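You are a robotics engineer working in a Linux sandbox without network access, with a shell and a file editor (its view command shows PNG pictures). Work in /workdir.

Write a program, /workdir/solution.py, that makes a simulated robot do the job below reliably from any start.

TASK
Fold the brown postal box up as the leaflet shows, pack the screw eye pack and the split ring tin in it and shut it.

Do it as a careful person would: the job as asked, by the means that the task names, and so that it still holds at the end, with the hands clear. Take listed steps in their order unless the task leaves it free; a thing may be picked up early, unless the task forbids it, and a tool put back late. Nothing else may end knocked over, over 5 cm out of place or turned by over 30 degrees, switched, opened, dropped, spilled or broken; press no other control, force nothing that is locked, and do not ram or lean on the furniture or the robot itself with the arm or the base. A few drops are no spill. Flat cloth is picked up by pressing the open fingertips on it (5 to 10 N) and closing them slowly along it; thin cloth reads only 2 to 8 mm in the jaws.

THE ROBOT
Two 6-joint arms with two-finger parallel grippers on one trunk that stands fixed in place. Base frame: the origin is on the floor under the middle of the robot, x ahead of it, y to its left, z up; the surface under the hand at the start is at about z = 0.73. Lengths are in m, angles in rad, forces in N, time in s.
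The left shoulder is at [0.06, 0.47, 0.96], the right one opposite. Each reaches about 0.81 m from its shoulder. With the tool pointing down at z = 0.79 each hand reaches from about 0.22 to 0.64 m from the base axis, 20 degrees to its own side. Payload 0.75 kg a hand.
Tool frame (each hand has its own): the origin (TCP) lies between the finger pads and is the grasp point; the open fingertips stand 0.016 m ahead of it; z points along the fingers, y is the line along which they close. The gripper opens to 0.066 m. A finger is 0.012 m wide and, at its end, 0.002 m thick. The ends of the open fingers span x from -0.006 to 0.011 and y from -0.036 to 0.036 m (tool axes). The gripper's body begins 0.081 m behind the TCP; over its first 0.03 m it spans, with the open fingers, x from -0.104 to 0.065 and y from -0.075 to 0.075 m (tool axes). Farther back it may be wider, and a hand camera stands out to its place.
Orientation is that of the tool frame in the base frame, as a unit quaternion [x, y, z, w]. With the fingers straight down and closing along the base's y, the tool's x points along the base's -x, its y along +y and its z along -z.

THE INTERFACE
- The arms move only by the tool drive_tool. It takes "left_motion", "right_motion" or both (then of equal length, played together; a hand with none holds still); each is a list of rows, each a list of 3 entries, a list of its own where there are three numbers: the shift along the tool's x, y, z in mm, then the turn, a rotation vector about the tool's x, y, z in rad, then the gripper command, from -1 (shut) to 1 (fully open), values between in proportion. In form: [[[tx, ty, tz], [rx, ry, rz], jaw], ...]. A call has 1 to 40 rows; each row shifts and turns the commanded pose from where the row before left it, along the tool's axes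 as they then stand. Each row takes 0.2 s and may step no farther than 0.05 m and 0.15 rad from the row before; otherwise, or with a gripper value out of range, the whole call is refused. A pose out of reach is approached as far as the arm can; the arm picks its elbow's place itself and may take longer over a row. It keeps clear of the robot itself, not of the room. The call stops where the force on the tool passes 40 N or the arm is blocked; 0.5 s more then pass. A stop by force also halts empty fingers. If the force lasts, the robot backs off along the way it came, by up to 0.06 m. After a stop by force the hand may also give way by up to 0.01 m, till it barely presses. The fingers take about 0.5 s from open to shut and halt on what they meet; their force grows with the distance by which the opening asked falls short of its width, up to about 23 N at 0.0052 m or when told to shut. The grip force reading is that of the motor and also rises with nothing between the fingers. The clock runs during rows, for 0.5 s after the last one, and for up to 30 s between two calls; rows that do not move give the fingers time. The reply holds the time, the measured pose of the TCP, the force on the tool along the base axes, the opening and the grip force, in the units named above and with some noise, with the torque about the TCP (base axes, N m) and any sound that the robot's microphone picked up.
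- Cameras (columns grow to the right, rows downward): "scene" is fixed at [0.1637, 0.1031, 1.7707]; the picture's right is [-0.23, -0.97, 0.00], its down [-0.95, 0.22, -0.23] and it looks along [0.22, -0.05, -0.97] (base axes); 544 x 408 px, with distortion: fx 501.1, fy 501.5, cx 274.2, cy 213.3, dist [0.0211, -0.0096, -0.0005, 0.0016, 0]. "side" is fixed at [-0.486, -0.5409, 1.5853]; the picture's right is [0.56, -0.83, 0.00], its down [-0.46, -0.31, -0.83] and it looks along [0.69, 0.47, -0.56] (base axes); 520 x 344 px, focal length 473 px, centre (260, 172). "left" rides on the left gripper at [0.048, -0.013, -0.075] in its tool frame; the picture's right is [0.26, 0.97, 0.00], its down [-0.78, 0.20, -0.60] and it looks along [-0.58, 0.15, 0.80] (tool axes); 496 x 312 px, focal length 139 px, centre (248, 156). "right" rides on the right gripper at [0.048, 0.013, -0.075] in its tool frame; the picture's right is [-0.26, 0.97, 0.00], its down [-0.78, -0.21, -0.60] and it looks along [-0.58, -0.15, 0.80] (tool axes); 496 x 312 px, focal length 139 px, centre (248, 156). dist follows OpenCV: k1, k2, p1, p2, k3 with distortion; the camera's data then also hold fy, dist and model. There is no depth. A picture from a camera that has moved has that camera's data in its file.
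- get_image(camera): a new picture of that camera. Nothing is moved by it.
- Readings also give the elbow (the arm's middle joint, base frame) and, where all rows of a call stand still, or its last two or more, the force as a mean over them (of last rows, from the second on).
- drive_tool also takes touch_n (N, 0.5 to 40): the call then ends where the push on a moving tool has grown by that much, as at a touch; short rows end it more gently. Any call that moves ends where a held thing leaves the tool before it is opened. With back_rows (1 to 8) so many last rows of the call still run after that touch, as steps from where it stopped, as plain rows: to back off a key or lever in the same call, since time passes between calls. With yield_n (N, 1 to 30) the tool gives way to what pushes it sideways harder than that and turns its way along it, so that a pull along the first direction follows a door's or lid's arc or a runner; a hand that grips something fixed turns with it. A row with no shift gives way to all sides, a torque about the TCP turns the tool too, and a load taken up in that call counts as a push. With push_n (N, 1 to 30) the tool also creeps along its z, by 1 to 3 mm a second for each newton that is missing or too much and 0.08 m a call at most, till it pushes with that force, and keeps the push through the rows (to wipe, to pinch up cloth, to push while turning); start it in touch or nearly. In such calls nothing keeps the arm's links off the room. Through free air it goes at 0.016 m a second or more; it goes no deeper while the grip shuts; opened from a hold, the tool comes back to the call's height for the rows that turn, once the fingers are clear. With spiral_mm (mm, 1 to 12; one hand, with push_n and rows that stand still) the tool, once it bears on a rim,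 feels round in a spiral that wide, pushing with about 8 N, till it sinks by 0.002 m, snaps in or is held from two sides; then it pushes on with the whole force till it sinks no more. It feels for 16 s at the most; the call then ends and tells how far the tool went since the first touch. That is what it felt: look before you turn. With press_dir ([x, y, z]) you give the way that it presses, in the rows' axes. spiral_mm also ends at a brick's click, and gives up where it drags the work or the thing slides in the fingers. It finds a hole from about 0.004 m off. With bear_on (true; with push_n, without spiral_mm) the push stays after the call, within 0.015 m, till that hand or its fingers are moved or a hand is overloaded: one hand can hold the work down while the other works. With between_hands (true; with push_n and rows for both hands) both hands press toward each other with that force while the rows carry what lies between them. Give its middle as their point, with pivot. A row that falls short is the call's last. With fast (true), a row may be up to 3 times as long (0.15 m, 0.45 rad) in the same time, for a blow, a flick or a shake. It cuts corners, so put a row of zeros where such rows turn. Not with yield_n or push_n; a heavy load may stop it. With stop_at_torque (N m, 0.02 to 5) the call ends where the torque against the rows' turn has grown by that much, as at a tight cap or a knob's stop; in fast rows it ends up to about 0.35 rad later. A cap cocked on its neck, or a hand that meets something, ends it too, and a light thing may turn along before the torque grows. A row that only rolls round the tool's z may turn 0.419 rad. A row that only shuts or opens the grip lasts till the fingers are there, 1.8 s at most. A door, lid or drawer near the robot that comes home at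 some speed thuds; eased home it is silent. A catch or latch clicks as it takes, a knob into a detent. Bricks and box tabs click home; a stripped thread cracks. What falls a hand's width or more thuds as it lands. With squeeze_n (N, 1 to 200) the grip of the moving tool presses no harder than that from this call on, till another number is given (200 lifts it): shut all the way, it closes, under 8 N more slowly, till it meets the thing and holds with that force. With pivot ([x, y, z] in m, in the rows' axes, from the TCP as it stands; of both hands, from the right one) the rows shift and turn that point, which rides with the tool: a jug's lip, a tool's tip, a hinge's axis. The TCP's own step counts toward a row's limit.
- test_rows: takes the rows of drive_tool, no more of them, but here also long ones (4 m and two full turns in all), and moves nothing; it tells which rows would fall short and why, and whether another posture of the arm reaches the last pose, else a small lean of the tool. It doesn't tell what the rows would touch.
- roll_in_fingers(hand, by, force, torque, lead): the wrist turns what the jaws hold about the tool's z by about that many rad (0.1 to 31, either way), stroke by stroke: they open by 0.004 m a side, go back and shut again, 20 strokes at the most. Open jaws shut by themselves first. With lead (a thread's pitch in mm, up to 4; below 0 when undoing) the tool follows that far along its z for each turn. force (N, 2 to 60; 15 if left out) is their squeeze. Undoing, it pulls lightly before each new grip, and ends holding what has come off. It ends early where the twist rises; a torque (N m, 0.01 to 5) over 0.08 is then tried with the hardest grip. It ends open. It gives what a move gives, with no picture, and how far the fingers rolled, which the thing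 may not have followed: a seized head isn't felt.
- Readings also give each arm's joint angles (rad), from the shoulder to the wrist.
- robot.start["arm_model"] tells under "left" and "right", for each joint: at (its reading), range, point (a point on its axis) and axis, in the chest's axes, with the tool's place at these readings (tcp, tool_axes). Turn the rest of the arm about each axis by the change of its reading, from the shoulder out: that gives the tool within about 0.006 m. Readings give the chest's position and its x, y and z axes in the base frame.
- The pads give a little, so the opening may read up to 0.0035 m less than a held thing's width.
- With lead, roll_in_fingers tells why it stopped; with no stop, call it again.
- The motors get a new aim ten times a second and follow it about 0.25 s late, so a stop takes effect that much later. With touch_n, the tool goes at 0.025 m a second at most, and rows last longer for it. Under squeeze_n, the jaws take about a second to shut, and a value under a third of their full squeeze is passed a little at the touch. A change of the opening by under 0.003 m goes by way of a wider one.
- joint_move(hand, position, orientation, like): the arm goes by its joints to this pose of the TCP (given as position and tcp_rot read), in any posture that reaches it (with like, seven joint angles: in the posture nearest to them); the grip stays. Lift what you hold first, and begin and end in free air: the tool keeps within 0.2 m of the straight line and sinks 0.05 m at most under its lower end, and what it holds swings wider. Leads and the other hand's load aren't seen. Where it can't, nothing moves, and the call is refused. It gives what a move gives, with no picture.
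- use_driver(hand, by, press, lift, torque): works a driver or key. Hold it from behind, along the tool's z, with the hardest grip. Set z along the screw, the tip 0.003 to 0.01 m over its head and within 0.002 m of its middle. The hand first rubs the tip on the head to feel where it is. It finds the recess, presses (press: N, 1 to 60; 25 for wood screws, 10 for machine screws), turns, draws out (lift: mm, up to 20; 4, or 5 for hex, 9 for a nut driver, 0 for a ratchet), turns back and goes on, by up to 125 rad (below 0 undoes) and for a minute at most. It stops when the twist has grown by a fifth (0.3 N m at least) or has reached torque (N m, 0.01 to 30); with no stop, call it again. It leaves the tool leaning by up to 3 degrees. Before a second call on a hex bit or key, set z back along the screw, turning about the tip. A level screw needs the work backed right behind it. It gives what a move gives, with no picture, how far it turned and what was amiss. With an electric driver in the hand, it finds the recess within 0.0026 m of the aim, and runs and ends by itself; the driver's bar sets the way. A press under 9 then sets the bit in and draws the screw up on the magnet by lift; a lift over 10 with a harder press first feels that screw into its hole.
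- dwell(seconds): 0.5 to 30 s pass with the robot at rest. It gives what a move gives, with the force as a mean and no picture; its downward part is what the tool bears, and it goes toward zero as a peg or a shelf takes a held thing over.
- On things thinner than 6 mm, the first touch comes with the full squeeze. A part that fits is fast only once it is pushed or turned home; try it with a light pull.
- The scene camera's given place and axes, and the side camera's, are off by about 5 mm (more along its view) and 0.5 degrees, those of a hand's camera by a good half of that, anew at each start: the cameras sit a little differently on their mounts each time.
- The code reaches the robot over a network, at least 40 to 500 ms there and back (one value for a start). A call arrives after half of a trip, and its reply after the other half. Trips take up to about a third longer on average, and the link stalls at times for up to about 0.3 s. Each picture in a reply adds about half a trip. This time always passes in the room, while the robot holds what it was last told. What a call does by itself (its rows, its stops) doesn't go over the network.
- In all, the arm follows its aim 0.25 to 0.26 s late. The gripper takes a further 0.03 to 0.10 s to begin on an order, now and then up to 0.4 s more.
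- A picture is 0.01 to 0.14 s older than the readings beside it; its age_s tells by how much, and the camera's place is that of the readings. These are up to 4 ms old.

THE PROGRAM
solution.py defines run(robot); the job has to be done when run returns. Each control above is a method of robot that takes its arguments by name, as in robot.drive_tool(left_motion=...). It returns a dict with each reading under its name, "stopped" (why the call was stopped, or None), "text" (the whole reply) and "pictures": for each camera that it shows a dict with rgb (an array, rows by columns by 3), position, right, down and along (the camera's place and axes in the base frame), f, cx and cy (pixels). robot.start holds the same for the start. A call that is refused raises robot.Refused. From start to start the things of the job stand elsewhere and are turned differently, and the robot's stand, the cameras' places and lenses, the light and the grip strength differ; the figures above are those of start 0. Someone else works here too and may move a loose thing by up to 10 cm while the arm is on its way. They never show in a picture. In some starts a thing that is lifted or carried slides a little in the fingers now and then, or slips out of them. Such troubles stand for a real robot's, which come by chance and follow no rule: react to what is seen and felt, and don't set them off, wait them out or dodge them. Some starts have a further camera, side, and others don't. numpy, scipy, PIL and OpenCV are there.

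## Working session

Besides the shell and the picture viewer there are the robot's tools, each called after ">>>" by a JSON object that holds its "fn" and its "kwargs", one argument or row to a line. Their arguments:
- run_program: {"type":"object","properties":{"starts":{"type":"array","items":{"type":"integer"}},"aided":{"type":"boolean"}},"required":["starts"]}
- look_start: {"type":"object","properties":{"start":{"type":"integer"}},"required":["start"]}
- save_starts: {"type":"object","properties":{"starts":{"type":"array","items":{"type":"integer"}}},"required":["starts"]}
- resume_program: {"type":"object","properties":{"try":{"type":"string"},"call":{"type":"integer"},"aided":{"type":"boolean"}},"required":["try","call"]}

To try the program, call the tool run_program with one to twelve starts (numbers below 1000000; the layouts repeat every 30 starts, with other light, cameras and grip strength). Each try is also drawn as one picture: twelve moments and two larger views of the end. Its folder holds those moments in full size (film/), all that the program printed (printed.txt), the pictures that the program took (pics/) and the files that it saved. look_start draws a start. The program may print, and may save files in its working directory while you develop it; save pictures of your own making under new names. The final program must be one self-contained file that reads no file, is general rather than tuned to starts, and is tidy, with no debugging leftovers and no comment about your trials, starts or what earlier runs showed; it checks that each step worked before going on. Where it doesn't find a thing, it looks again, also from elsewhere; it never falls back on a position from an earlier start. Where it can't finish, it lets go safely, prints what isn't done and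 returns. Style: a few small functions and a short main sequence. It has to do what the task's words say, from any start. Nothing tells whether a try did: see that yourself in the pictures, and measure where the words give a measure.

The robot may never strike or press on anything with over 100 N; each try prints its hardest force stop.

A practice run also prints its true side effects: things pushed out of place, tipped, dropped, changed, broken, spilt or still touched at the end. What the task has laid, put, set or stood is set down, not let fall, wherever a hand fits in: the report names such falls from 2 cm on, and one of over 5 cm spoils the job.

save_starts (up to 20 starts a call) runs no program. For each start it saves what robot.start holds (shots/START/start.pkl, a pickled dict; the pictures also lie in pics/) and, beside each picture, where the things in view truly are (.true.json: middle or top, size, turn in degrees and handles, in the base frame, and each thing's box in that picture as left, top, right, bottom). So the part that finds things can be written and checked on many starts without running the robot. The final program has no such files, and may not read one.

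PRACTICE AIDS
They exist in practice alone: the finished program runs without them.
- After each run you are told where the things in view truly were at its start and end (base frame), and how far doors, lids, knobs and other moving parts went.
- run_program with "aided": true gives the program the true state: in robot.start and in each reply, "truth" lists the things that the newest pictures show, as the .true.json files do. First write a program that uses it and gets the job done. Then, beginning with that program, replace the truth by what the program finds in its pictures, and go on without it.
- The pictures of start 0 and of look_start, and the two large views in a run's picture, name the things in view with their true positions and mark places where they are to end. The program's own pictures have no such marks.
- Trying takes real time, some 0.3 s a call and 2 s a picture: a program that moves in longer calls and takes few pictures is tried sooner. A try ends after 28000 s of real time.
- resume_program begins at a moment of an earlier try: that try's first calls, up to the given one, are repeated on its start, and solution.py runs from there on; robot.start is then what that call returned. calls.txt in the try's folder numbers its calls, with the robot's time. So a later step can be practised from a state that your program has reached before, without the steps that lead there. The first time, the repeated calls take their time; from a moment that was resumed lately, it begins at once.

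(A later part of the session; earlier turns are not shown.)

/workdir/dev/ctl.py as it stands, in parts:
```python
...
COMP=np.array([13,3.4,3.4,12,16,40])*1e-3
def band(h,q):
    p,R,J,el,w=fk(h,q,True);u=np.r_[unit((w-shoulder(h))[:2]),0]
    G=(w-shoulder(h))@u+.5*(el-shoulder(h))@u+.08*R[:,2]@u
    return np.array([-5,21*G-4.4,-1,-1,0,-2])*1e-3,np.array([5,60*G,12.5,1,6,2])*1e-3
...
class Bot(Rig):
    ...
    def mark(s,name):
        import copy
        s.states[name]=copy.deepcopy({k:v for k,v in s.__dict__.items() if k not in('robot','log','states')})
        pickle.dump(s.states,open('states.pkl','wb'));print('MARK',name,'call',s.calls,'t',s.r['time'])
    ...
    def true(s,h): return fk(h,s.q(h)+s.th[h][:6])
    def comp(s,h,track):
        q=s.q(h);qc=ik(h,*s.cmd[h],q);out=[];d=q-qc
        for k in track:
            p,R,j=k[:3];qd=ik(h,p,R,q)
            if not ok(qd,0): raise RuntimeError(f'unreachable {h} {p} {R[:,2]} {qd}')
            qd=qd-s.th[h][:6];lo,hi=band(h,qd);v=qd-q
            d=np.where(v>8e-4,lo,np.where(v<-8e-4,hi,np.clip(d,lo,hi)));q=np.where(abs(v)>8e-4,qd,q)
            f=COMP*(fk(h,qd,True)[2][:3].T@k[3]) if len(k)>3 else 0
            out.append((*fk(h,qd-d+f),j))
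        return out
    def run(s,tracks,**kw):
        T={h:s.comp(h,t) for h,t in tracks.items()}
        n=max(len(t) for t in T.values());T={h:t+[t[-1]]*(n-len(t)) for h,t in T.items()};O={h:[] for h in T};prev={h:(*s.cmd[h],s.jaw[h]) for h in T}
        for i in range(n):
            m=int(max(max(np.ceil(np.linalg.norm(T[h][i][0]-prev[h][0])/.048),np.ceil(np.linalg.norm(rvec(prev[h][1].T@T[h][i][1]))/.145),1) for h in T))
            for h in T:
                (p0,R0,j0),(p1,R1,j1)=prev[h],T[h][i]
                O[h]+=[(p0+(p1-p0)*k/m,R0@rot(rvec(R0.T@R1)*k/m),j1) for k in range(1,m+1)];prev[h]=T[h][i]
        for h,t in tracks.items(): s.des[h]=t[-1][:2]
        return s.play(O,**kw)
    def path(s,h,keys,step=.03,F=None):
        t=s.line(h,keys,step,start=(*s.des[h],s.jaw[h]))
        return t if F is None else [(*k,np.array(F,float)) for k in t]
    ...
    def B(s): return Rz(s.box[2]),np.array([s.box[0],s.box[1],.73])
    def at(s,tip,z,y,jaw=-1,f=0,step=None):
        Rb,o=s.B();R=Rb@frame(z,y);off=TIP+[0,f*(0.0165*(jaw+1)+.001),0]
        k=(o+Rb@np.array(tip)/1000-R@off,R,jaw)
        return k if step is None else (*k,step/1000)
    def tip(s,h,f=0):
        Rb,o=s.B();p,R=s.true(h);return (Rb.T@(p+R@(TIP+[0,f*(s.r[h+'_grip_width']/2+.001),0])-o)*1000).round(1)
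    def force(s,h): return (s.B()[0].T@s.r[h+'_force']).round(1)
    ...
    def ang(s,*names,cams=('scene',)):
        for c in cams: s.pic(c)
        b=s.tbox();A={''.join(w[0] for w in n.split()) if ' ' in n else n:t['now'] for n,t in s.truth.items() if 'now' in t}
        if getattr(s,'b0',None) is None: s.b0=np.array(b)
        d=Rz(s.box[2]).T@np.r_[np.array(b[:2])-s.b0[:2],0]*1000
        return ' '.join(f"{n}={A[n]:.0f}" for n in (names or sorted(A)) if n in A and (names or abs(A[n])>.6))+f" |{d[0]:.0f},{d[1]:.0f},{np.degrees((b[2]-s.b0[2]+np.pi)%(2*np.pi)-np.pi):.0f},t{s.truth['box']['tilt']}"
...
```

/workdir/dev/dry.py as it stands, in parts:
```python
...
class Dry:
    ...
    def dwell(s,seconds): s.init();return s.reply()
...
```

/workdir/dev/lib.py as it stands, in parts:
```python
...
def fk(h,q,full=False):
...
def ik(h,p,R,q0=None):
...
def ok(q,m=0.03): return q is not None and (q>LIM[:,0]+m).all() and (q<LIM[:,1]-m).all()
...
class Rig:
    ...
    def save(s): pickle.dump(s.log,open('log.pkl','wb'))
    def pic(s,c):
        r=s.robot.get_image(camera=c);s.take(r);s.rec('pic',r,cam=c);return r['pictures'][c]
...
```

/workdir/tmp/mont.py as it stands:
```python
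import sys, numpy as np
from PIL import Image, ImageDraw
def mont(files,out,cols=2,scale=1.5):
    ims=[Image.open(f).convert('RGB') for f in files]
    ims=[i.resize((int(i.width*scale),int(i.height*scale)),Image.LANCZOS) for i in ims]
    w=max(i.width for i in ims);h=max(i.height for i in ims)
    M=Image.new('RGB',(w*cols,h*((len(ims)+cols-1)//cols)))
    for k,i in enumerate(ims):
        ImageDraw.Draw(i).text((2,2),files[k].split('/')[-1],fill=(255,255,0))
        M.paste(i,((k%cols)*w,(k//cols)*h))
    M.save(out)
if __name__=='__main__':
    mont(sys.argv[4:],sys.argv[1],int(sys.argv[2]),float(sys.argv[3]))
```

>>> {"fn": "resume_program", "kwargs": {
  "try": "017_start21",
  "call": 29,
  "aided": true
}}

```text
start 21: the program ran to its end; ended at 70 s after 13 calls; force stops 0; side effects: post box is still touched; picture: runs/018_start21/film.png
truly, at the start (base frame, m): brown postal box middle [0.38, 0.053, 0.731], turned -175.0 degrees; screw eye pack middle [0.415, 0.415, 0.738], turned 89.0 degrees; brown postal box inside top [0.38, 0.051, 0.733], turned -175.0 degrees; split ring tin middle [0.426, -0.306, 0.738], turned 172.0 degrees; brown postal box inner wall middle [0.366, 0.214, 0.731], turned to -0.0 degrees (shut 90.0, open 0.0); brown postal box wall top middle [0.369, 0.181, 0.731], turned to -0.0 degrees (shut 90.0, open 0.0); brown postal box front wall middle [0.372, 0.149, 0.731], turned to -0.0 degrees (shut 90.0, open 0.0); brown postal box lid middle [0.396, -0.134, 0.731], turned to -0.0 degrees (shut 90.0, open 0.0); brown postal box back wall middle [0.388, -0.043, 0.731], turned to -0.0 degrees (shut 90.0, open 0.0); brown postal box right lid wing middle [0.283, -0.147, 0.731], turned to 0.0 degrees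 (shut 90.0, open 0.0); brown postal box right back ear middle [0.262, -0.051, 0.731], turned to 0.0 degrees (shut 90.0, open 0.0); brown postal box right front ear middle [0.246, 0.134, 0.731], turned to -0.0 degrees (shut 90.0, open 0.0); brown postal box left front ear middle [0.497, 0.156, 0.731], turned to -0.0 degrees (shut 90.0, open 0.0); brown postal box lid flap middle [0.404, -0.22, 0.731], turned to -0.0 degrees (shut 90.0, open 0.0); brown postal box right side middle [0.254, 0.042, 0.731], turned to -0.0 degrees (shut 90.0, open 0.0); brown postal box left lid wing middle [0.51, -0.127, 0.731], turned to 0.0 degrees (shut 90.0, open 0.0)
truly, at the end (base frame, m): brown postal box middle [0.376, 0.052, 0.731], turned -174.0 degrees; screw eye pack middle [0.415, 0.415, 0.738], turned 89.0 degrees; brown postal box inside top [0.376, 0.051, 0.733], turned -174.0 degrees; split ring tin middle [0.426, -0.306, 0.738], turned 172.0 degrees; brown postal box back wall middle [0.385, -0.043, 0.732], turned to 0.1 degrees (shut 90.0, open 0.0); brown postal box left side middle [0.501, 0.065, 0.737], turned to 10.0 degrees (shut 90.0, open 0.0); brown postal box right side middle [0.25, 0.039, 0.732], turned to 0.0 degrees (shut 90.0, open 0.0); brown postal box right back ear middle [0.26, -0.053, 0.732], turned to 0.0 degrees (shut 90.0, open 0.0); brown postal box front wall middle [0.366, 0.148, 0.732], turned to 0.1 degrees (shut 90.0, open 0.0); brown postal box left front ear middle [0.491, 0.157, 0.737], turned to 0.0 degrees (shut 90.0, open 0.0); brown postal box left back ear middle [0.51, -0.027, 0.737], turned to 0.0 degrees (shut 90.0, open 0.0); brown postal box right front ear middle [0.241, 0.132, 0.732], turned to -0.0 degrees (shut 90.0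, open 0.0); brown postal box wall top middle [0.362, 0.181, 0.732], turned to -0.0 degrees (shut 90.0, open 0.0); brown postal box lid middle [0.395, -0.134, 0.732], turned to -0.1 degrees (shut 90.0, open 0.0); brown postal box right lid wing middle [0.282, -0.149, 0.732], turned to 0.0 degrees (shut 90.0, open 0.0); brown postal box inner wall middle [0.359, 0.213, 0.732], turned to -0.0 degrees (shut 90.0, open 0.0)
truly, parts that move: brown postal box inner wall turns from 90 (shut) to 0 (open) degrees: -0 at the start, -0 to -0 on the way, -0 at the end; brown postal box wall top turns from 90 (shut) to 0 (open) degrees: -0 at the start, -0 to -0 on the way, -0 at the end; brown postal box front wall turns from 90 (shut) to 0 (open) degrees: -0 at the start, -0 to 0.2 on the way, 0.1 at the end; brown postal box lid turns from 90 (shut) to 0 (open) degrees: -0 at the start, -0.1 to -0 on the way, -0.1 at the end; brown postal box back wall turns from 90 (shut) to 0 (open) degrees: -0 at the start, -0 to 0.1 on the way, 0.1 at the end; brown postal box right lid wing turns from 90 (shut) to 0 (open) degrees: 0 at the start, 0 to 0 on the way, 0 at the end; brown postal box right back ear turns from 90 (shut) to 0 (open) degrees: 0 at the start, 0 to 0 on the way, 0 at the end; brown postal box right front ear turns from 90 (shut) to 0 (open) degrees: -0 at the start, -0 to -0 on the way, -0 at the end
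[19.7 19.8  6.5] [-3.7 -6.7  6.2]
dn [-163.1   -0.6    4.4] [ 8.8 -6.8  4.2] 
0 [-155.4   -1.4    4.4] [-10.7  -0.6  -2.9]  |1,1,0,t0
MARK push call 34 t 59.6
60 [-102.6    8.4   39.5] [-11.   10.2  -6.5] ls=10 |4,1,1,t0
MARK up call 38 t 62.4
rel [-141.6   -1.2   81.6] [-0.4 -0.8 -4.2] ls=10 |4,1,1,t0
later [-143.4   -1.1   85.2] [-0.2 -0.2 -3.7] ls=10 |4,1,1,t0
MARK rel call 42 t 70.2
```

```bash
cd /workdir; python3 - <<'E'
s=open('dev/ctl.py').read()
a=s.index("    def comp(s,h,track):");b=s.index("    def run(s,tracks")
s=s[:a]+'''    def comp(s,h,track):
        qm=s.q(h);qc=ik(h,*s.cmd[h],qm);out=[];d=qm-qc
        q=ik(h,*s.des[h],qm)-s.th[h][:6] if len(track[0])>3 else qm
        for k in track:
            p,R,j=k[:3];qd=ik(h,p,R,q)
            if not ok(qd,0): raise RuntimeError(f'unreachable {h} {p} {R[:,2]} {qd}')
            qd=qd-s.th[h][:6];lo,hi=band(h,qd);v=qd-q
            f=COMP*(fk(h,qd,True)[2][:3].T@k[3]) if len(k)>3 else np.zeros(6)
            go=np.where(abs(v)>8e-4,v,f)
            d=np.where(go>8e-4,lo,np.where(go<-8e-4,hi,np.clip(d,lo,hi)));q=np.where(abs(v)>8e-4,qd,q)
            out.append((*fk(h,qd-d+f),j))
        return out
'''+s[b:]
open('dev/ctl.py','w').write(s)
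E
cat > solution.py <<'E'
import sys; sys.path.insert(0,'/workdir/dev')
from ctl import *
def run(robot):
    g=Bot(robot,('018_start21','rel'))
    try: main(g)
    finally: g.save()
def main(g):
    Rb=g.B()[0]
    z=[-.3,-.8,-1];y=[1,0,0]
    g.go(right=[g.at([20,20,6],z,y)]*2,F=[0,0,-15])
    print(g.tip('right'),g.force('right'))
    z=[.2,.6,-1];y=[-1,0,-.2];f=1
    A=lambda p,st=None:g.at(np.array(p)+[4,1,0],z,y,1,f,st)
    def st(t,look=True): print(t,g.tip('left',f),g.force('left'),g.ang() if look else '')
    g.go(left=[A([-165,0,60]),A([-165,0,12]),A([-163,0,5],2)]);st('dn',0)
    def arc(a,F):
        r=np.interp(a,[0,30,60,90],[59,54,46,44]);c,s=np.cos(np.radians(a)),np.sin(np.radians(a))
        return (*A([-96.5-r*c-3*s,0,4+r*s]),Rb@[c*F,0,-s*F])
    g.run({'left':[arc(0,F) for F in (0,3,5)]+[arc(a,5) for a in (6,12,18,24,30)]+[arc(a,3) for a in (36,42)]+[arc(48,0)]});st(48)
    a0=48
    for a1 in (60,90,105,120,135):
        g.run({'left':[arc(a,0) for a in np.arange(a1,a0,-6)[::-1]]});st(a1)
        a0=max(a1-50,15)
        g.run({'left':[arc(a,0) for a in np.arange(a1,a0,-8)]});st('rel')
    g.r=g.robot.dwell(seconds=10);g.calls+=1;st('later')
    g.pic('left');g.pic('right')
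    g.mark('rel')
E
python3 dev/dry.py
```

```text
dry ok 30 s
```

>>> {"fn": "resume_program", "kwargs": {
  "try": "018_start21",
  "call": 42,
  "aided": true
}}

```text
start 21: the program ran to its end; ended at 112 s after 28 calls; force stops 0; side effects: post box is still touched; post box left side is still touched; picture: runs/019_start21/film.png
truly, at the start (base frame, m): brown postal box middle [0.38, 0.053, 0.731], turned -175.0 degrees; screw eye pack middle [0.415, 0.415, 0.738], turned 89.0 degrees; brown postal box inside top [0.38, 0.051, 0.733], turned -175.0 degrees; split ring tin middle [0.426, -0.306, 0.738], turned 172.0 degrees; brown postal box inner wall middle [0.366, 0.214, 0.731], turned to -0.0 degrees (shut 90.0, open 0.0); brown postal box wall top middle [0.369, 0.181, 0.731], turned to -0.0 degrees (shut 90.0, open 0.0); brown postal box front wall middle [0.372, 0.149, 0.731], turned to -0.0 degrees (shut 90.0, open 0.0); brown postal box lid middle [0.396, -0.134, 0.731], turned to -0.0 degrees (shut 90.0, open 0.0); brown postal box back wall middle [0.388, -0.043, 0.731], turned to -0.0 degrees (shut 90.0, open 0.0); brown postal box right lid wing middle [0.283, -0.147, 0.731], turned to 0.0 degrees (shut 90.0, open 0.0); brown postal box right back ear middle [0.262, -0.051, 0.731], turned to 0.0 degrees (shut 90.0, open 0.0); brown postal box right front ear middle [0.246, 0.134, 0.731], turned to -0.0 degrees (shut 90.0, open 0.0); brown postal box left front ear middle [0.497, 0.156, 0.731], turned to -0.0 degrees (shut 90.0, open 0.0); brown postal box lid flap middle [0.404, -0.22, 0.731], turned to -0.0 degrees (shut 90.0, open 0.0); brown postal box right side middle [0.254, 0.042, 0.731], turned to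 -0.0 degrees (shut 90.0, open 0.0); brown postal box left lid wing middle [0.51, -0.127, 0.731], turned to 0.0 degrees (shut 90.0, open 0.0)
truly, at the end (base frame, m): brown postal box middle [0.376, 0.053, 0.731], turned -174.0 degrees; screw eye pack middle [0.415, 0.415, 0.738], turned 89.0 degrees; brown postal box inside top [0.376, 0.052, 0.733], turned -174.0 degrees; split ring tin middle [0.426, -0.306, 0.738], turned 172.0 degrees; brown postal box left side middle [0.476, 0.064, 0.761], turned to 81.6 degrees (shut 90.0, open 0.0); brown postal box back wall middle [0.386, -0.043, 0.731], turned to 0.1 degrees (shut 90.0, open 0.0); brown postal box left front ear middle [0.466, 0.156, 0.761], turned to 0.0 degrees (shut 90.0, open 0.0); brown postal box right side middle [0.251, 0.04, 0.732], turned to 0.1 degrees (shut 90.0, open 0.0); brown postal box left back ear middle [0.486, -0.028, 0.761], turned to 0.0 degrees (shut 90.0, open 0.0); brown postal box right back ear middle [0.26, -0.052, 0.732], turned to 0.1 degrees (shut 90.0, open 0.0); brown postal box front wall middle [0.366, 0.149, 0.732], turned to 0.1 degrees (shut 90.0, open 0.0); brown postal box right front ear middle [0.241, 0.132, 0.732], turned to -0.0 degrees (shut 90.0, open 0.0); brown postal box wall top middle [0.362, 0.182, 0.732], turned to -0.0 degrees (shut 90.0, open 0.0); brown postal box lid middle [0.396, -0.133, 0.732], turned to -0.1 degrees (shut 90.0, open 0.0); brown postal box inner wall middle [0.359, 0.214, 0.732], turned to -0.0 degrees (shut 90.0, open 0.0); brown postal box right lid wing middle [0.283, -0.148, 0.732], turned to 0.0 degrees (shut 90.0, open 0.0)
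truly, parts that move: brown postal box inner wall turns from 90 (shut) to 0 (open) degrees: -0 at the start, -0 to -0 on the way, -0 at the end; brown postal box wall top turns from 90 (shut) to 0 (open) degrees: -0 at the start, -0 to -0 on the way, -0 at the end; brown postal box front wall turns from 90 (shut) to 0 (open) degrees: -0 at the start, -0 to 0.2 on the way, 0.1 at the end; brown postal box lid turns from 90 (shut) to 0 (open) degrees: -0 at the start, -0.1 to -0 on the way, -0.1 at the end; brown postal box back wall turns from 90 (shut) to 0 (open) degrees: -0 at the start, -0 to 0.1 on the way, 0.1 at the end; brown postal box right lid wing turns from 90 (shut) to 0 (open) degrees: 0 at the start, 0 to 0 on the way, 0 at the end; brown postal box right back ear turns from 90 (shut) to 0 (open) degrees: 0 at the start, 0 to 0.1 on the way, 0.1 at the end; brown postal box right front ear turns from 90 (shut) to 0 (open) degrees: -0 at the start, -0 to -0 on the way, -0 at the end
[23.6 20.2  6.2] [ 6.6  5.8 20.1]
dn [-159.8    0.9    4.6] [-1.5  1.5  3.1] 
48 [-132.3   -1.5   39. ] [-14.7  10.2  -7.2] ls=48 |4,-0,1,t0
60 [-126.3   -2.7   44.9] [-14.7   8.9  -6.2] ls=56 |4,-0,1,t0
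rel [-146.6   -1.1   21.8] [12.9 -9.1  4.6] ls=26 |4,-0,1,t0
90 [-108.    -3.5   51.6] [-13.2   8.8  -4.4] ls=76 |4,-0,1,t0
rel [-134.2   -0.9   36.7] [11.2 -9.2  2.9] ls=46 |4,-0,1,t0
105 [-96.3  -3.   51.2] [-12.3   8.1  -2.5] ls=89 |4,-0,1,t0
rel [-122.1   -1.6   42.2] [11.  -8.5  2.6] ls=59 |4,-0,1,t0
120 [-85.4  -2.3  48.1] [-11.3   7.8  -2.9] ls=103 |4,-0,1,t0
rel [-110.9   -1.8   45. ] [10.  -9.   1.6] ls=72 |4,-0,1,t0
135 [-74.4  -2.2  41.9] [-11.1   6.8  -2.7] ls=120 |4,-0,1,t0
rel [-100.4   -1.5   46. ] [ 9.2 -8.4  2.5] ls=83 |4,-0,1,t0
later [-101.7   -1.9   45.8] [ 5.  -5.3  1. ] ls=82 |4,-0,1,t0
MARK rel call 70 t 111.8
```

```bash
cd /workdir; cat > solution.py <<'E'
import sys; sys.path.insert(0,'/workdir/dev')
from ctl import *
def run(robot):
    g=Bot(robot,('019_start21','rel'))
    try: main(g)
    finally: g.save()
def main(g):
    Rb=g.B()[0]
    z=[.2,.6,-1];y=[-1,0,-.2];f=1
    A=lambda p,st=8:g.at(np.array(p)+[4,1,0],z,y,1,f,st)
    def st(t,look=True): print(t,g.tip('left',f),g.force('left'),g.ang() if look else '')
    g.go(left=[A([-125,0,40])]);st('out')
    g.go(left=[A([-150,0,30])]);st('out')
    for P in ([[-100,0,47],[-75,0,44],[-62,0,36]],[[-100,0,47],[-75,0,44],[-62,0,36],[-53,0,24]],[[-100,0,47],[-75,0,44],[-62,0,36],[-53,0,24],[-48,0,13]]):
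        g.go(left=[A(p) for p in P]);st('in')
        g.go(left=[A(p) for p in P[::-1]+[[-125,0,40],[-145,0,30]]]);st('out')
    g.r=g.robot.dwell(seconds=30);g.calls+=1;st('later')
    g.pic('left');g.pic('right')
    g.mark('rel')
E
python3 dev/dry.py
```

```text
dry ok 26 s
```

>>> {"fn": "resume_program", "kwargs": {
  "try": "019_start21",
  "call": 70,
  "aided": true
}}

```text
start 21: the program ran to its end; ended at 170 s after 20 calls; force stops 0; side effects: post box is still touched; picture: runs/020_start21/film.png
truly, at the start (base frame, m): brown postal box middle [0.38, 0.053, 0.731], turned -175.0 degrees; screw eye pack middle [0.415, 0.415, 0.738], turned 89.0 degrees; brown postal box inside top [0.38, 0.051, 0.733], turned -175.0 degrees; split ring tin middle [0.426, -0.306, 0.738], turned 172.0 degrees; brown postal box inner wall middle [0.366, 0.214, 0.731], turned to -0.0 degrees (shut 90.0, open 0.0); brown postal box wall top middle [0.369, 0.181, 0.731], turned to -0.0 degrees (shut 90.0, open 0.0); brown postal box front wall middle [0.372, 0.149, 0.731], turned to -0.0 degrees (shut 90.0, open 0.0); brown postal box lid middle [0.396, -0.134, 0.731], turned to -0.0 degrees (shut 90.0, open 0.0); brown postal box back wall middle [0.388, -0.043, 0.731], turned to -0.0 degrees (shut 90.0, open 0.0); brown postal box right lid wing middle [0.283, -0.147, 0.731], turned to 0.0 degrees (shut 90.0, open 0.0); brown postal box right back ear middle [0.262, -0.051, 0.731], turned to 0.0 degrees (shut 90.0, open 0.0); brown postal box right front ear middle [0.246, 0.134, 0.731], turned to -0.0 degrees (shut 90.0, open 0.0); brown postal box left front ear middle [0.497, 0.156, 0.731], turned to -0.0 degrees (shut 90.0, open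 0.0); brown postal box lid flap middle [0.404, -0.22, 0.731], turned to -0.0 degrees (shut 90.0, open 0.0); brown postal box right side middle [0.254, 0.042, 0.731], turned to -0.0 degrees (shut 90.0, open 0.0); brown postal box left lid wing middle [0.51, -0.127, 0.731], turned to 0.0 degrees (shut 90.0, open 0.0)
truly, at the end (base frame, m): brown postal box middle [0.376, 0.054, 0.731], turned -174.0 degrees; screw eye pack middle [0.415, 0.415, 0.738], turned 89.0 degrees; brown postal box inside top [0.377, 0.052, 0.733], turned -174.0 degrees; split ring tin middle [0.426, -0.306, 0.738], turned 172.0 degrees; brown postal box left side middle [0.478, 0.064, 0.761], turned to 79.1 degrees (shut 90.0, open 0.0); brown postal box back wall middle [0.387, -0.042, 0.731], turned to 0.1 degrees (shut 90.0, open 0.0); brown postal box left front ear middle [0.47, 0.157, 0.76], turned to -3.4 degrees (shut 90.0, open 0.0); brown postal box left back ear middle [0.489, -0.028, 0.76], turned to -3.4 degrees (shut 90.0, open 0.0); brown postal box right side middle [0.251, 0.04, 0.732], turned to 0.1 degrees (shut 90.0, open 0.0); brown postal box right back ear middle [0.261, -0.052, 0.732], turned to 0.1 degrees (shut 90.0, open 0.0); brown postal box front wall middle [0.366, 0.149, 0.732], turned to 0.0 degrees (shut 90.0, open 0.0); brown postal box right front ear middle [0.241, 0.132, 0.732], turned to -0.0 degrees (shut 90.0, open 0.0); brown postal box wall top middle [0.363, 0.182, 0.732], turned to -0.0 degrees (shut 90.0, open 0.0); brown postal box lid middle [0.396, -0.133, 0.732], turned to -0.1 degrees (shut 90.0, open 0.0); brown postal box right lid wing middle [0.284, -0.148, 0.732], turned to -0.0 degrees (shut 90.0, open 0.0); brown postal box inner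 wall middle [0.359, 0.214, 0.732], turned to -0.0 degrees (shut 90.0, open 0.0)
truly, parts that move: brown postal box inner wall turns from 90 (shut) to 0 (open) degrees: -0 at the start, -0 to -0 on the way, -0 at the end; brown postal box wall top turns from 90 (shut) to 0 (open) degrees: -0 at the start, -0 to -0 on the way, -0 at the end; brown postal box front wall turns from 90 (shut) to 0 (open) degrees: -0 at the start, -0 to 0.1 on the way, 0 at the end; brown postal box lid turns from 90 (shut) to 0 (open) degrees: -0 at the start, -0.1 to -0 on the way, -0.1 at the end; brown postal box back wall turns from 90 (shut) to 0 (open) degrees: -0 at the start, -0 to 0.1 on the way, 0.1 at the end; brown postal box right lid wing turns from 90 (shut) to 0 (open) degrees: 0 at the start, 0 to 0 on the way, -0 at the end; brown postal box right back ear turns from 90 (shut) to 0 (open) degrees: 0 at the start, 0 to 0.1 on the way, 0.1 at the end; brown postal box right front ear turns from 90 (shut) to 0 (open) degrees: -0 at the start, -0 to -0 on the way, -0 at the end
out [-122.1    0.9   39.5] [11.7 -7.9  2.8] ls=61 |4,-0,1,t0
out [-145.9    0.1   28.1] [12.5 -9.1  3.5] ls=61 |4,-0,1,t0
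in [-68.1  -2.2  40.2] [-11.1   7.2  -3.5] ls=128 |4,-0,1,t0
out [-140.7    0.1   29.3] [12.3 -8.8  3.5] ls=68 |4,-0,1,t0
in [-64.9  -1.7  33.4] [-5.8  1.3  8.5] lbe=-5 lfe=-5 ls=138 |4,-0,1,t0
out [-140.2    0.9   28.4] [12.6 -9.4  3. ] lbe=-1 lfe=-1 ls=74 |4,-0,1,t0
in [-64.2  -0.4  31. ] [-5.6  0.3 13. ] lbe=-12 lfe=-12 ls=141 |4,-0,1,t0
out [-140.9   -0.2   29.4] [11.9 -9.4  2.9] lbe=-3 lfe=-4 ls=79 |4,-0,1,t0
later [-142.9   -0.5   28.6] [ 3.6 -2.6  0.8] lbe=-3 lfe=-3 ls=79 |4,-1,1,t0
MARK rel call 90 t 169.3
```

```bash
cd /workdir
cat > solution.py <<'E'
import sys; sys.path.insert(0,'/workdir/dev')
from ctl import *
def run(robot):
    g=Bot(robot,('019_start21','rel'))
    try: main(g)
    finally: g.save()
def main(g):
    Rb=g.B()[0]
    z=[.2,.6,-1];y=[-1,0,-.2];f=1
    A=lambda p,st=8:g.at(np.array(p)+[4,1,0],z,y,1,f,st)
    def st(t,look=True): print(t,g.tip('left',f),g.force('left'),g.ang() if look else '')
    g.go(left=[A([-140,0,35])]);st('out')
    P=[[-100,0,47],[-75,0,44],[-68,0,41]]
    for T in (0,0,0,8,25):
        g.go(left=[A(p) for p in P]);st('in')
        if T: g.r=g.robot.dwell(seconds=T);g.calls+=1;st(T)
        g.go(left=[A(p) for p in P[::-1]+[[-140,0,35]]]);st('out')
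    g.mark('rel')
E
python3 dev/dry.py; python3 - <<'E'
import json,numpy as np,glob
for s in range(30):
    T={}
    for f in glob.glob(f'/workdir/shots/{s}/pics/*.true.json'):
        d=json.load(open(f))
        for t in (d if isinstance(d,list) else d.get('things',d)): T[t['name']]=t
    b=T.get('brown postal box');l=T.get('postal box leaflet');p=T.get('screw eye pack');n=T.get('split ring tin')
    o=f"{s} box {b['centre'][:2]} {b['yaw']}" if b else f'{s} -'
    if l:
        a=np.radians(l['yaw']);u=np.array([np.cos(a),np.sin(a)]);v=np.array([-u[1],u[0]]);v*=np.sign(v[0]);c=np.array(l['centre'][:2])-v*l['size'][1]/2
        o+=f" leaf {(c-u*.21).round(2)} {(c+u*.21).round(2)}"
    print(o,p and p['centre'][:2],n and n['centre'][:2])
E
```

```text
dry ok 32 s
0 box [0.361, 0.002] 156.0 [0.524, 0.358] [0.426, -0.312]
1 box [0.377, 0.07] 143.0 [0.389, 0.38] [0.36, -0.341]
2 box [0.422, 0.003] -169.0 [0.512, 0.301] [0.315, -0.342]
3 box [0.346, -0.012] 147.0 [0.49, 0.289] [0.265, -0.452]
4 box [0.376, 0.018] 156.0 [0.29, 0.317] [0.355, -0.351]
5 box [0.357, 0.07] 168.0 [0.509, 0.51] [0.528, -0.2]
6 box [0.445, 0.043] -177.0 [0.574, 0.325] [0.596, -0.47]
7 box [0.466, 0.082] 153.0 [0.556, 0.329] [0.505, -0.369]
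8 box [0.371, -0.005] -168.0 leaf [0.62 0.13] [ 0.62 -0.29] [0.432, 0.257] [0.485, -0.409]
9 box [0.456, 0.118] 165.0 [0.575, 0.368] [0.418, -0.327]
10 box [0.409, 0.073] 163.0 [0.305, 0.428] [0.472, -0.349]
11 box [0.427, 0.125] 162.0 [0.395, 0.385] [0.399, -0.333]
12 box [0.355, 0.042] 156.0 [0.463, 0.329] [0.54, -0.373]
13 box [0.408, 0.139] 149.0 [0.413, 0.425] [0.419, -0.308]
14 box [0.314, -0.06] -30.0 [0.464, 0.271] [0.422, -0.434]
15 box [0.296, 0.157] -158.0 [0.447, 0.468] [0.457, -0.283]
16 box [0.477, 0.019] 176.0 [0.443, 0.464] [0.621, -0.257]
17 box [0.456, -0.148] -176.0 [0.603, 0.249] [0.592, -0.484]
18 box [0.344, 0.038] 141.0 [0.53, 0.33] [0.502, -0.263]
19 box [0.368, -0.052] -159.0 [0.452, 0.212] [0.489, -0.52]
20 box [0.361, 0.004] -160.0 [0.416, 0.246] [0.346, -0.395]
21 box [0.38, 0.053] -175.0 [0.415, 0.415] [0.426, -0.306]
22 box [0.383, -0.065] -165.0 [0.539, 0.36] [0.407, -0.507]
23 box [0.408, -0.035] 178.0 [0.581, 0.319] [0.571, -0.411]
24 box [0.362, 0.104] -147.0 [0.473, 0.42] [0.381, -0.34]
25 box [0.398, 0.07] 170.0 [0.562, 0.374] [0.381, -0.452]
26 box [0.352, 0.009] 170.0 [0.525, 0.376] [0.424, -0.403]
27 box [0.371, -0.042] 163.0 [0.517, 0.419] [0.284, -0.363]
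28 box [0.433, -0.14] 23.0 [0.499, 0.27] [0.386, -0.368]
29 box [0.35, 0.151] -167.0 [0.274, 0.394] [0.427, -0.341]
```

>>> {"fn": "resume_program", "kwargs": {
  "try": "019_start21",
  "call": 70,
  "aided": true
}}

```text
start 21: the program ran to its end; ended at 180 s after 26 calls; force stops 0; side effects: post box is still touched; picture: runs/021_start21/film.png
truly, at the start (base frame, m): brown postal box middle [0.38, 0.053, 0.731], turned -175.0 degrees; screw eye pack middle [0.415, 0.415, 0.738], turned 89.0 degrees; brown postal box inside top [0.38, 0.051, 0.733], turned -175.0 degrees; split ring tin middle [0.426, -0.306, 0.738], turned 172.0 degrees; brown postal box inner wall middle [0.366, 0.214, 0.731], turned to -0.0 degrees (shut 90.0, open 0.0); brown postal box wall top middle [0.369, 0.181, 0.731], turned to -0.0 degrees (shut 90.0, open 0.0); brown postal box front wall middle [0.372, 0.149, 0.731], turned to -0.0 degrees (shut 90.0, open 0.0); brown postal box lid middle [0.396, -0.134, 0.731], turned to -0.0 degrees (shut 90.0, open 0.0); brown postal box back wall middle [0.388, -0.043, 0.731], turned to -0.0 degrees (shut 90.0, open 0.0); brown postal box right lid wing middle [0.283, -0.147, 0.731], turned to 0.0 degrees (shut 90.0, open 0.0); brown postal box right back ear middle [0.262, -0.051, 0.731], turned to 0.0 degrees (shut 90.0, open 0.0); brown postal box right front ear middle [0.246, 0.134, 0.731], turned to -0.0 degrees (shut 90.0, open 0.0); brown postal box left front ear middle [0.497, 0.156, 0.731], turned to -0.0 degrees (shut 90.0, open 0.0); brown postal box lid flap middle [0.404, -0.22, 0.731], turned to -0.0 degrees (shut 90.0, open 0.0); brown postal box right side middle [0.254, 0.042, 0.731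], turned to -0.0 degrees (shut 90.0, open 0.0); brown postal box left lid wing middle [0.51, -0.127, 0.731], turned to 0.0 degrees (shut 90.0, open 0.0)
truly, at the end (base frame, m): brown postal box middle [0.376, 0.054, 0.731], turned -174.0 degrees; screw eye pack middle [0.415, 0.415, 0.738], turned 89.0 degrees; brown postal box inside top [0.377, 0.052, 0.733], turned -174.0 degrees; split ring tin middle [0.426, -0.306, 0.738], turned 172.0 degrees; brown postal box left side middle [0.481, 0.065, 0.76], turned to 72.1 degrees (shut 90.0, open 0.0); brown postal box back wall middle [0.387, -0.042, 0.731], turned to 0.1 degrees (shut 90.0, open 0.0); brown postal box left front ear middle [0.471, 0.157, 0.76], turned to 0.0 degrees (shut 90.0, open 0.0); brown postal box left back ear middle [0.491, -0.027, 0.76], turned to 0.0 degrees (shut 90.0, open 0.0); brown postal box right side middle [0.251, 0.04, 0.732], turned to 0.1 degrees (shut 90.0, open 0.0); brown postal box right back ear middle [0.261, -0.052, 0.732], turned to 0.1 degrees (shut 90.0, open 0.0); brown postal box front wall middle [0.366, 0.149, 0.732], turned to 0.1 degrees (shut 90.0, open 0.0); brown postal box right front ear middle [0.241, 0.132, 0.732], turned to -0.0 degrees (shut 90.0, open 0.0); brown postal box wall top middle [0.363, 0.182, 0.732], turned to -0.0 degrees (shut 90.0, open 0.0); brown postal box lid middle [0.396, -0.133, 0.732], turned to -0.1 degrees (shut 90.0, open 0.0); brown postal box right lid wing middle [0.284, -0.148, 0.732], turned to -0.0 degrees (shut 90.0, open 0.0); brown postal box inner wall middle [0.359, 0.214, 0.732], turned to -0.0 degrees (shut 90.0, open 0.0)
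truly, parts that move: brown postal box inner wall turns from 90 (shut) to 0 (open) degrees: -0 at the start, -0 to -0 on the way, -0 at the end; brown postal box wall top turns from 90 (shut) to 0 (open) degrees: -0 at the start, -0 to -0 on the way, -0 at the end; brown postal box front wall turns from 90 (shut) to 0 (open) degrees: -0 at the start, -0 to 0.1 on the way, 0.1 at the end; brown postal box lid turns from 90 (shut) to 0 (open) degrees: -0 at the start, -0.1 to -0 on the way, -0.1 at the end; brown postal box back wall turns from 90 (shut) to 0 (open) degrees: -0 at the start, -0 to 0.1 on the way, 0.1 at the end; brown postal box right lid wing turns from 90 (shut) to 0 (open) degrees: 0 at the start, 0 to 0 on the way, -0 at the end; brown postal box right back ear turns from 90 (shut) to 0 (open) degrees: 0 at the start, 0 to 0.1 on the way, 0.1 at the end; brown postal box right front ear turns from 90 (shut) to 0 (open) degrees: -0 at the start, -0 to -0 on the way, -0 at the end
out [-136.5    0.    33.8] [11.8 -9.3  3.2] ls=61 |4,-0,1,t0
in [-74.5  -2.6  43.5] [-11.6   8.1  -4.2] ls=119 |4,-0,1,t0
out [-135.7   -0.6   32.9] [10.7 -9.2  2.3] ls=64 |4,-0,1,t0
in [-73.9  -3.1  42.8] [-12.4   8.8  -4.7] ls=120 |4,-0,1,t0
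out [-135.7   -0.4   33.9] [12.  -8.3  2.8] ls=66 |4,-0,1,t0
in [-73.2  -2.8  43.7] [-12.1   8.3  -5.1] ls=120 |4,-0,1,t0
out [-135.2   -0.3   34.7] [11.9 -9.3  3.2] ls=68 |4,-0,1,t0
in [-71.9  -2.9  43.7] [-12.    8.   -4.6] ls=122 |4,-0,1,t0
8 [-71.1  -2.4  44.6] [-8.3  5.8 -3.2] ls=122 |4,-0,1,t0
out [-135.1   -0.1   34.3] [10.9 -8.9  3.3] ls=72 |4,-1,1,t0
in [-71.6  -2.3  44.3] [-12.5   8.9  -3.8] ls=122 |4,-1,1,t0
25 [-69.7  -1.7  47. ] [-6.2  3.5 -2.7] ls=122 |4,-1,1,t0
out [-134.9   -0.8   35.3] [11.3 -8.1  1.9] ls=72 |4,-1,1,t0
MARK rel call 96 t 179.7
```

```bash
cd /workdir
python3 tmp/mont.py tmp/m.png 2 1.5 $(ls runs/020_start21/pics/*left.png | tail -1) $(ls runs/020_start21/pics/*right.png | tail -1) $(ls runs/020_start21/pics/*scene.png | tail -1) $(ls runs/020_start21/pics/*scene.png | tail -3 | head -1); python3 - <<'E'
import pickle,numpy as np
for s in range(0,30):
    st=pickle.load(open(f'/workdir/shots/{s}/start.pkl','rb'));p=st['pictures']['scene']
    print(s,np.round(p['position'],2),round(p['f']),'side' in st['pictures'],end=' | ')
print(p.keys(), type(p['position']))
E
```

```text
0 [0.16 0.1  1.77] 501 True | 1 [ 0.64 -0.13  1.73] 465 True | 2 [-0.02  0.06  2.09] 564 True | 3 [ 0.09 -0.05  1.82] 541 True | 4 [0.14 0.08 1.83] 425 True | 5 [0.15 0.21 1.8 ] 495 True | 6 [ 0.29 -0.3   1.8 ] 375 True | 7 [0.59 0.07 1.78] 435 True | 8 [ 0.11 -0.15  1.73] 450 True | 9 [0.47 0.14 1.8 ] 336 True | 10 [0.02 0.01 2.13] 564 True | 11 [0.11 0.24 1.73] 358 True | 12 [0.47 0.06 1.79] 301 True | 13 [0.14 0.2  1.77] 406 True | 14 [-0.05  0.12  2.08] 564 True | 15 [0.1  0.08 1.81] 534 True | 16 [0.55 0.01 1.96] 429 True | 17 [ 0.13 -0.34  1.87] 526 True | 18 [ 0.07 -0.19  1.72] 497 True | 19 [ 0.11 -0.25  1.77] 445 True | 20 [ 0.05 -0.03  1.72] 457 True | 21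 [ 0.5  -0.01  1.8 ] 419 True | 22 [0.09 0.16 1.83] 416 True | 23 [-0.06 -0.25  2.08] 564 True | 24 [-0.03 -0.14  2.1 ] 564 True | 25 [ 0.49 -0.14  1.86] 435 True | 26 [-0.11  0.26  2.11] 564 True | 27 [-0.2   0.16  2.12] 564 True | 28 [0.1  0.09 1.72] 445 True | 29 [ 0.18 -0.02  1.79] 449 True | dict_keys(['position', 'right', 'down', 'along', 'f', 'cx', 'cy', 'fy', 'dist', 'model', 'age_s', 'rgb']) <class 'numpy.ndarray'>
```

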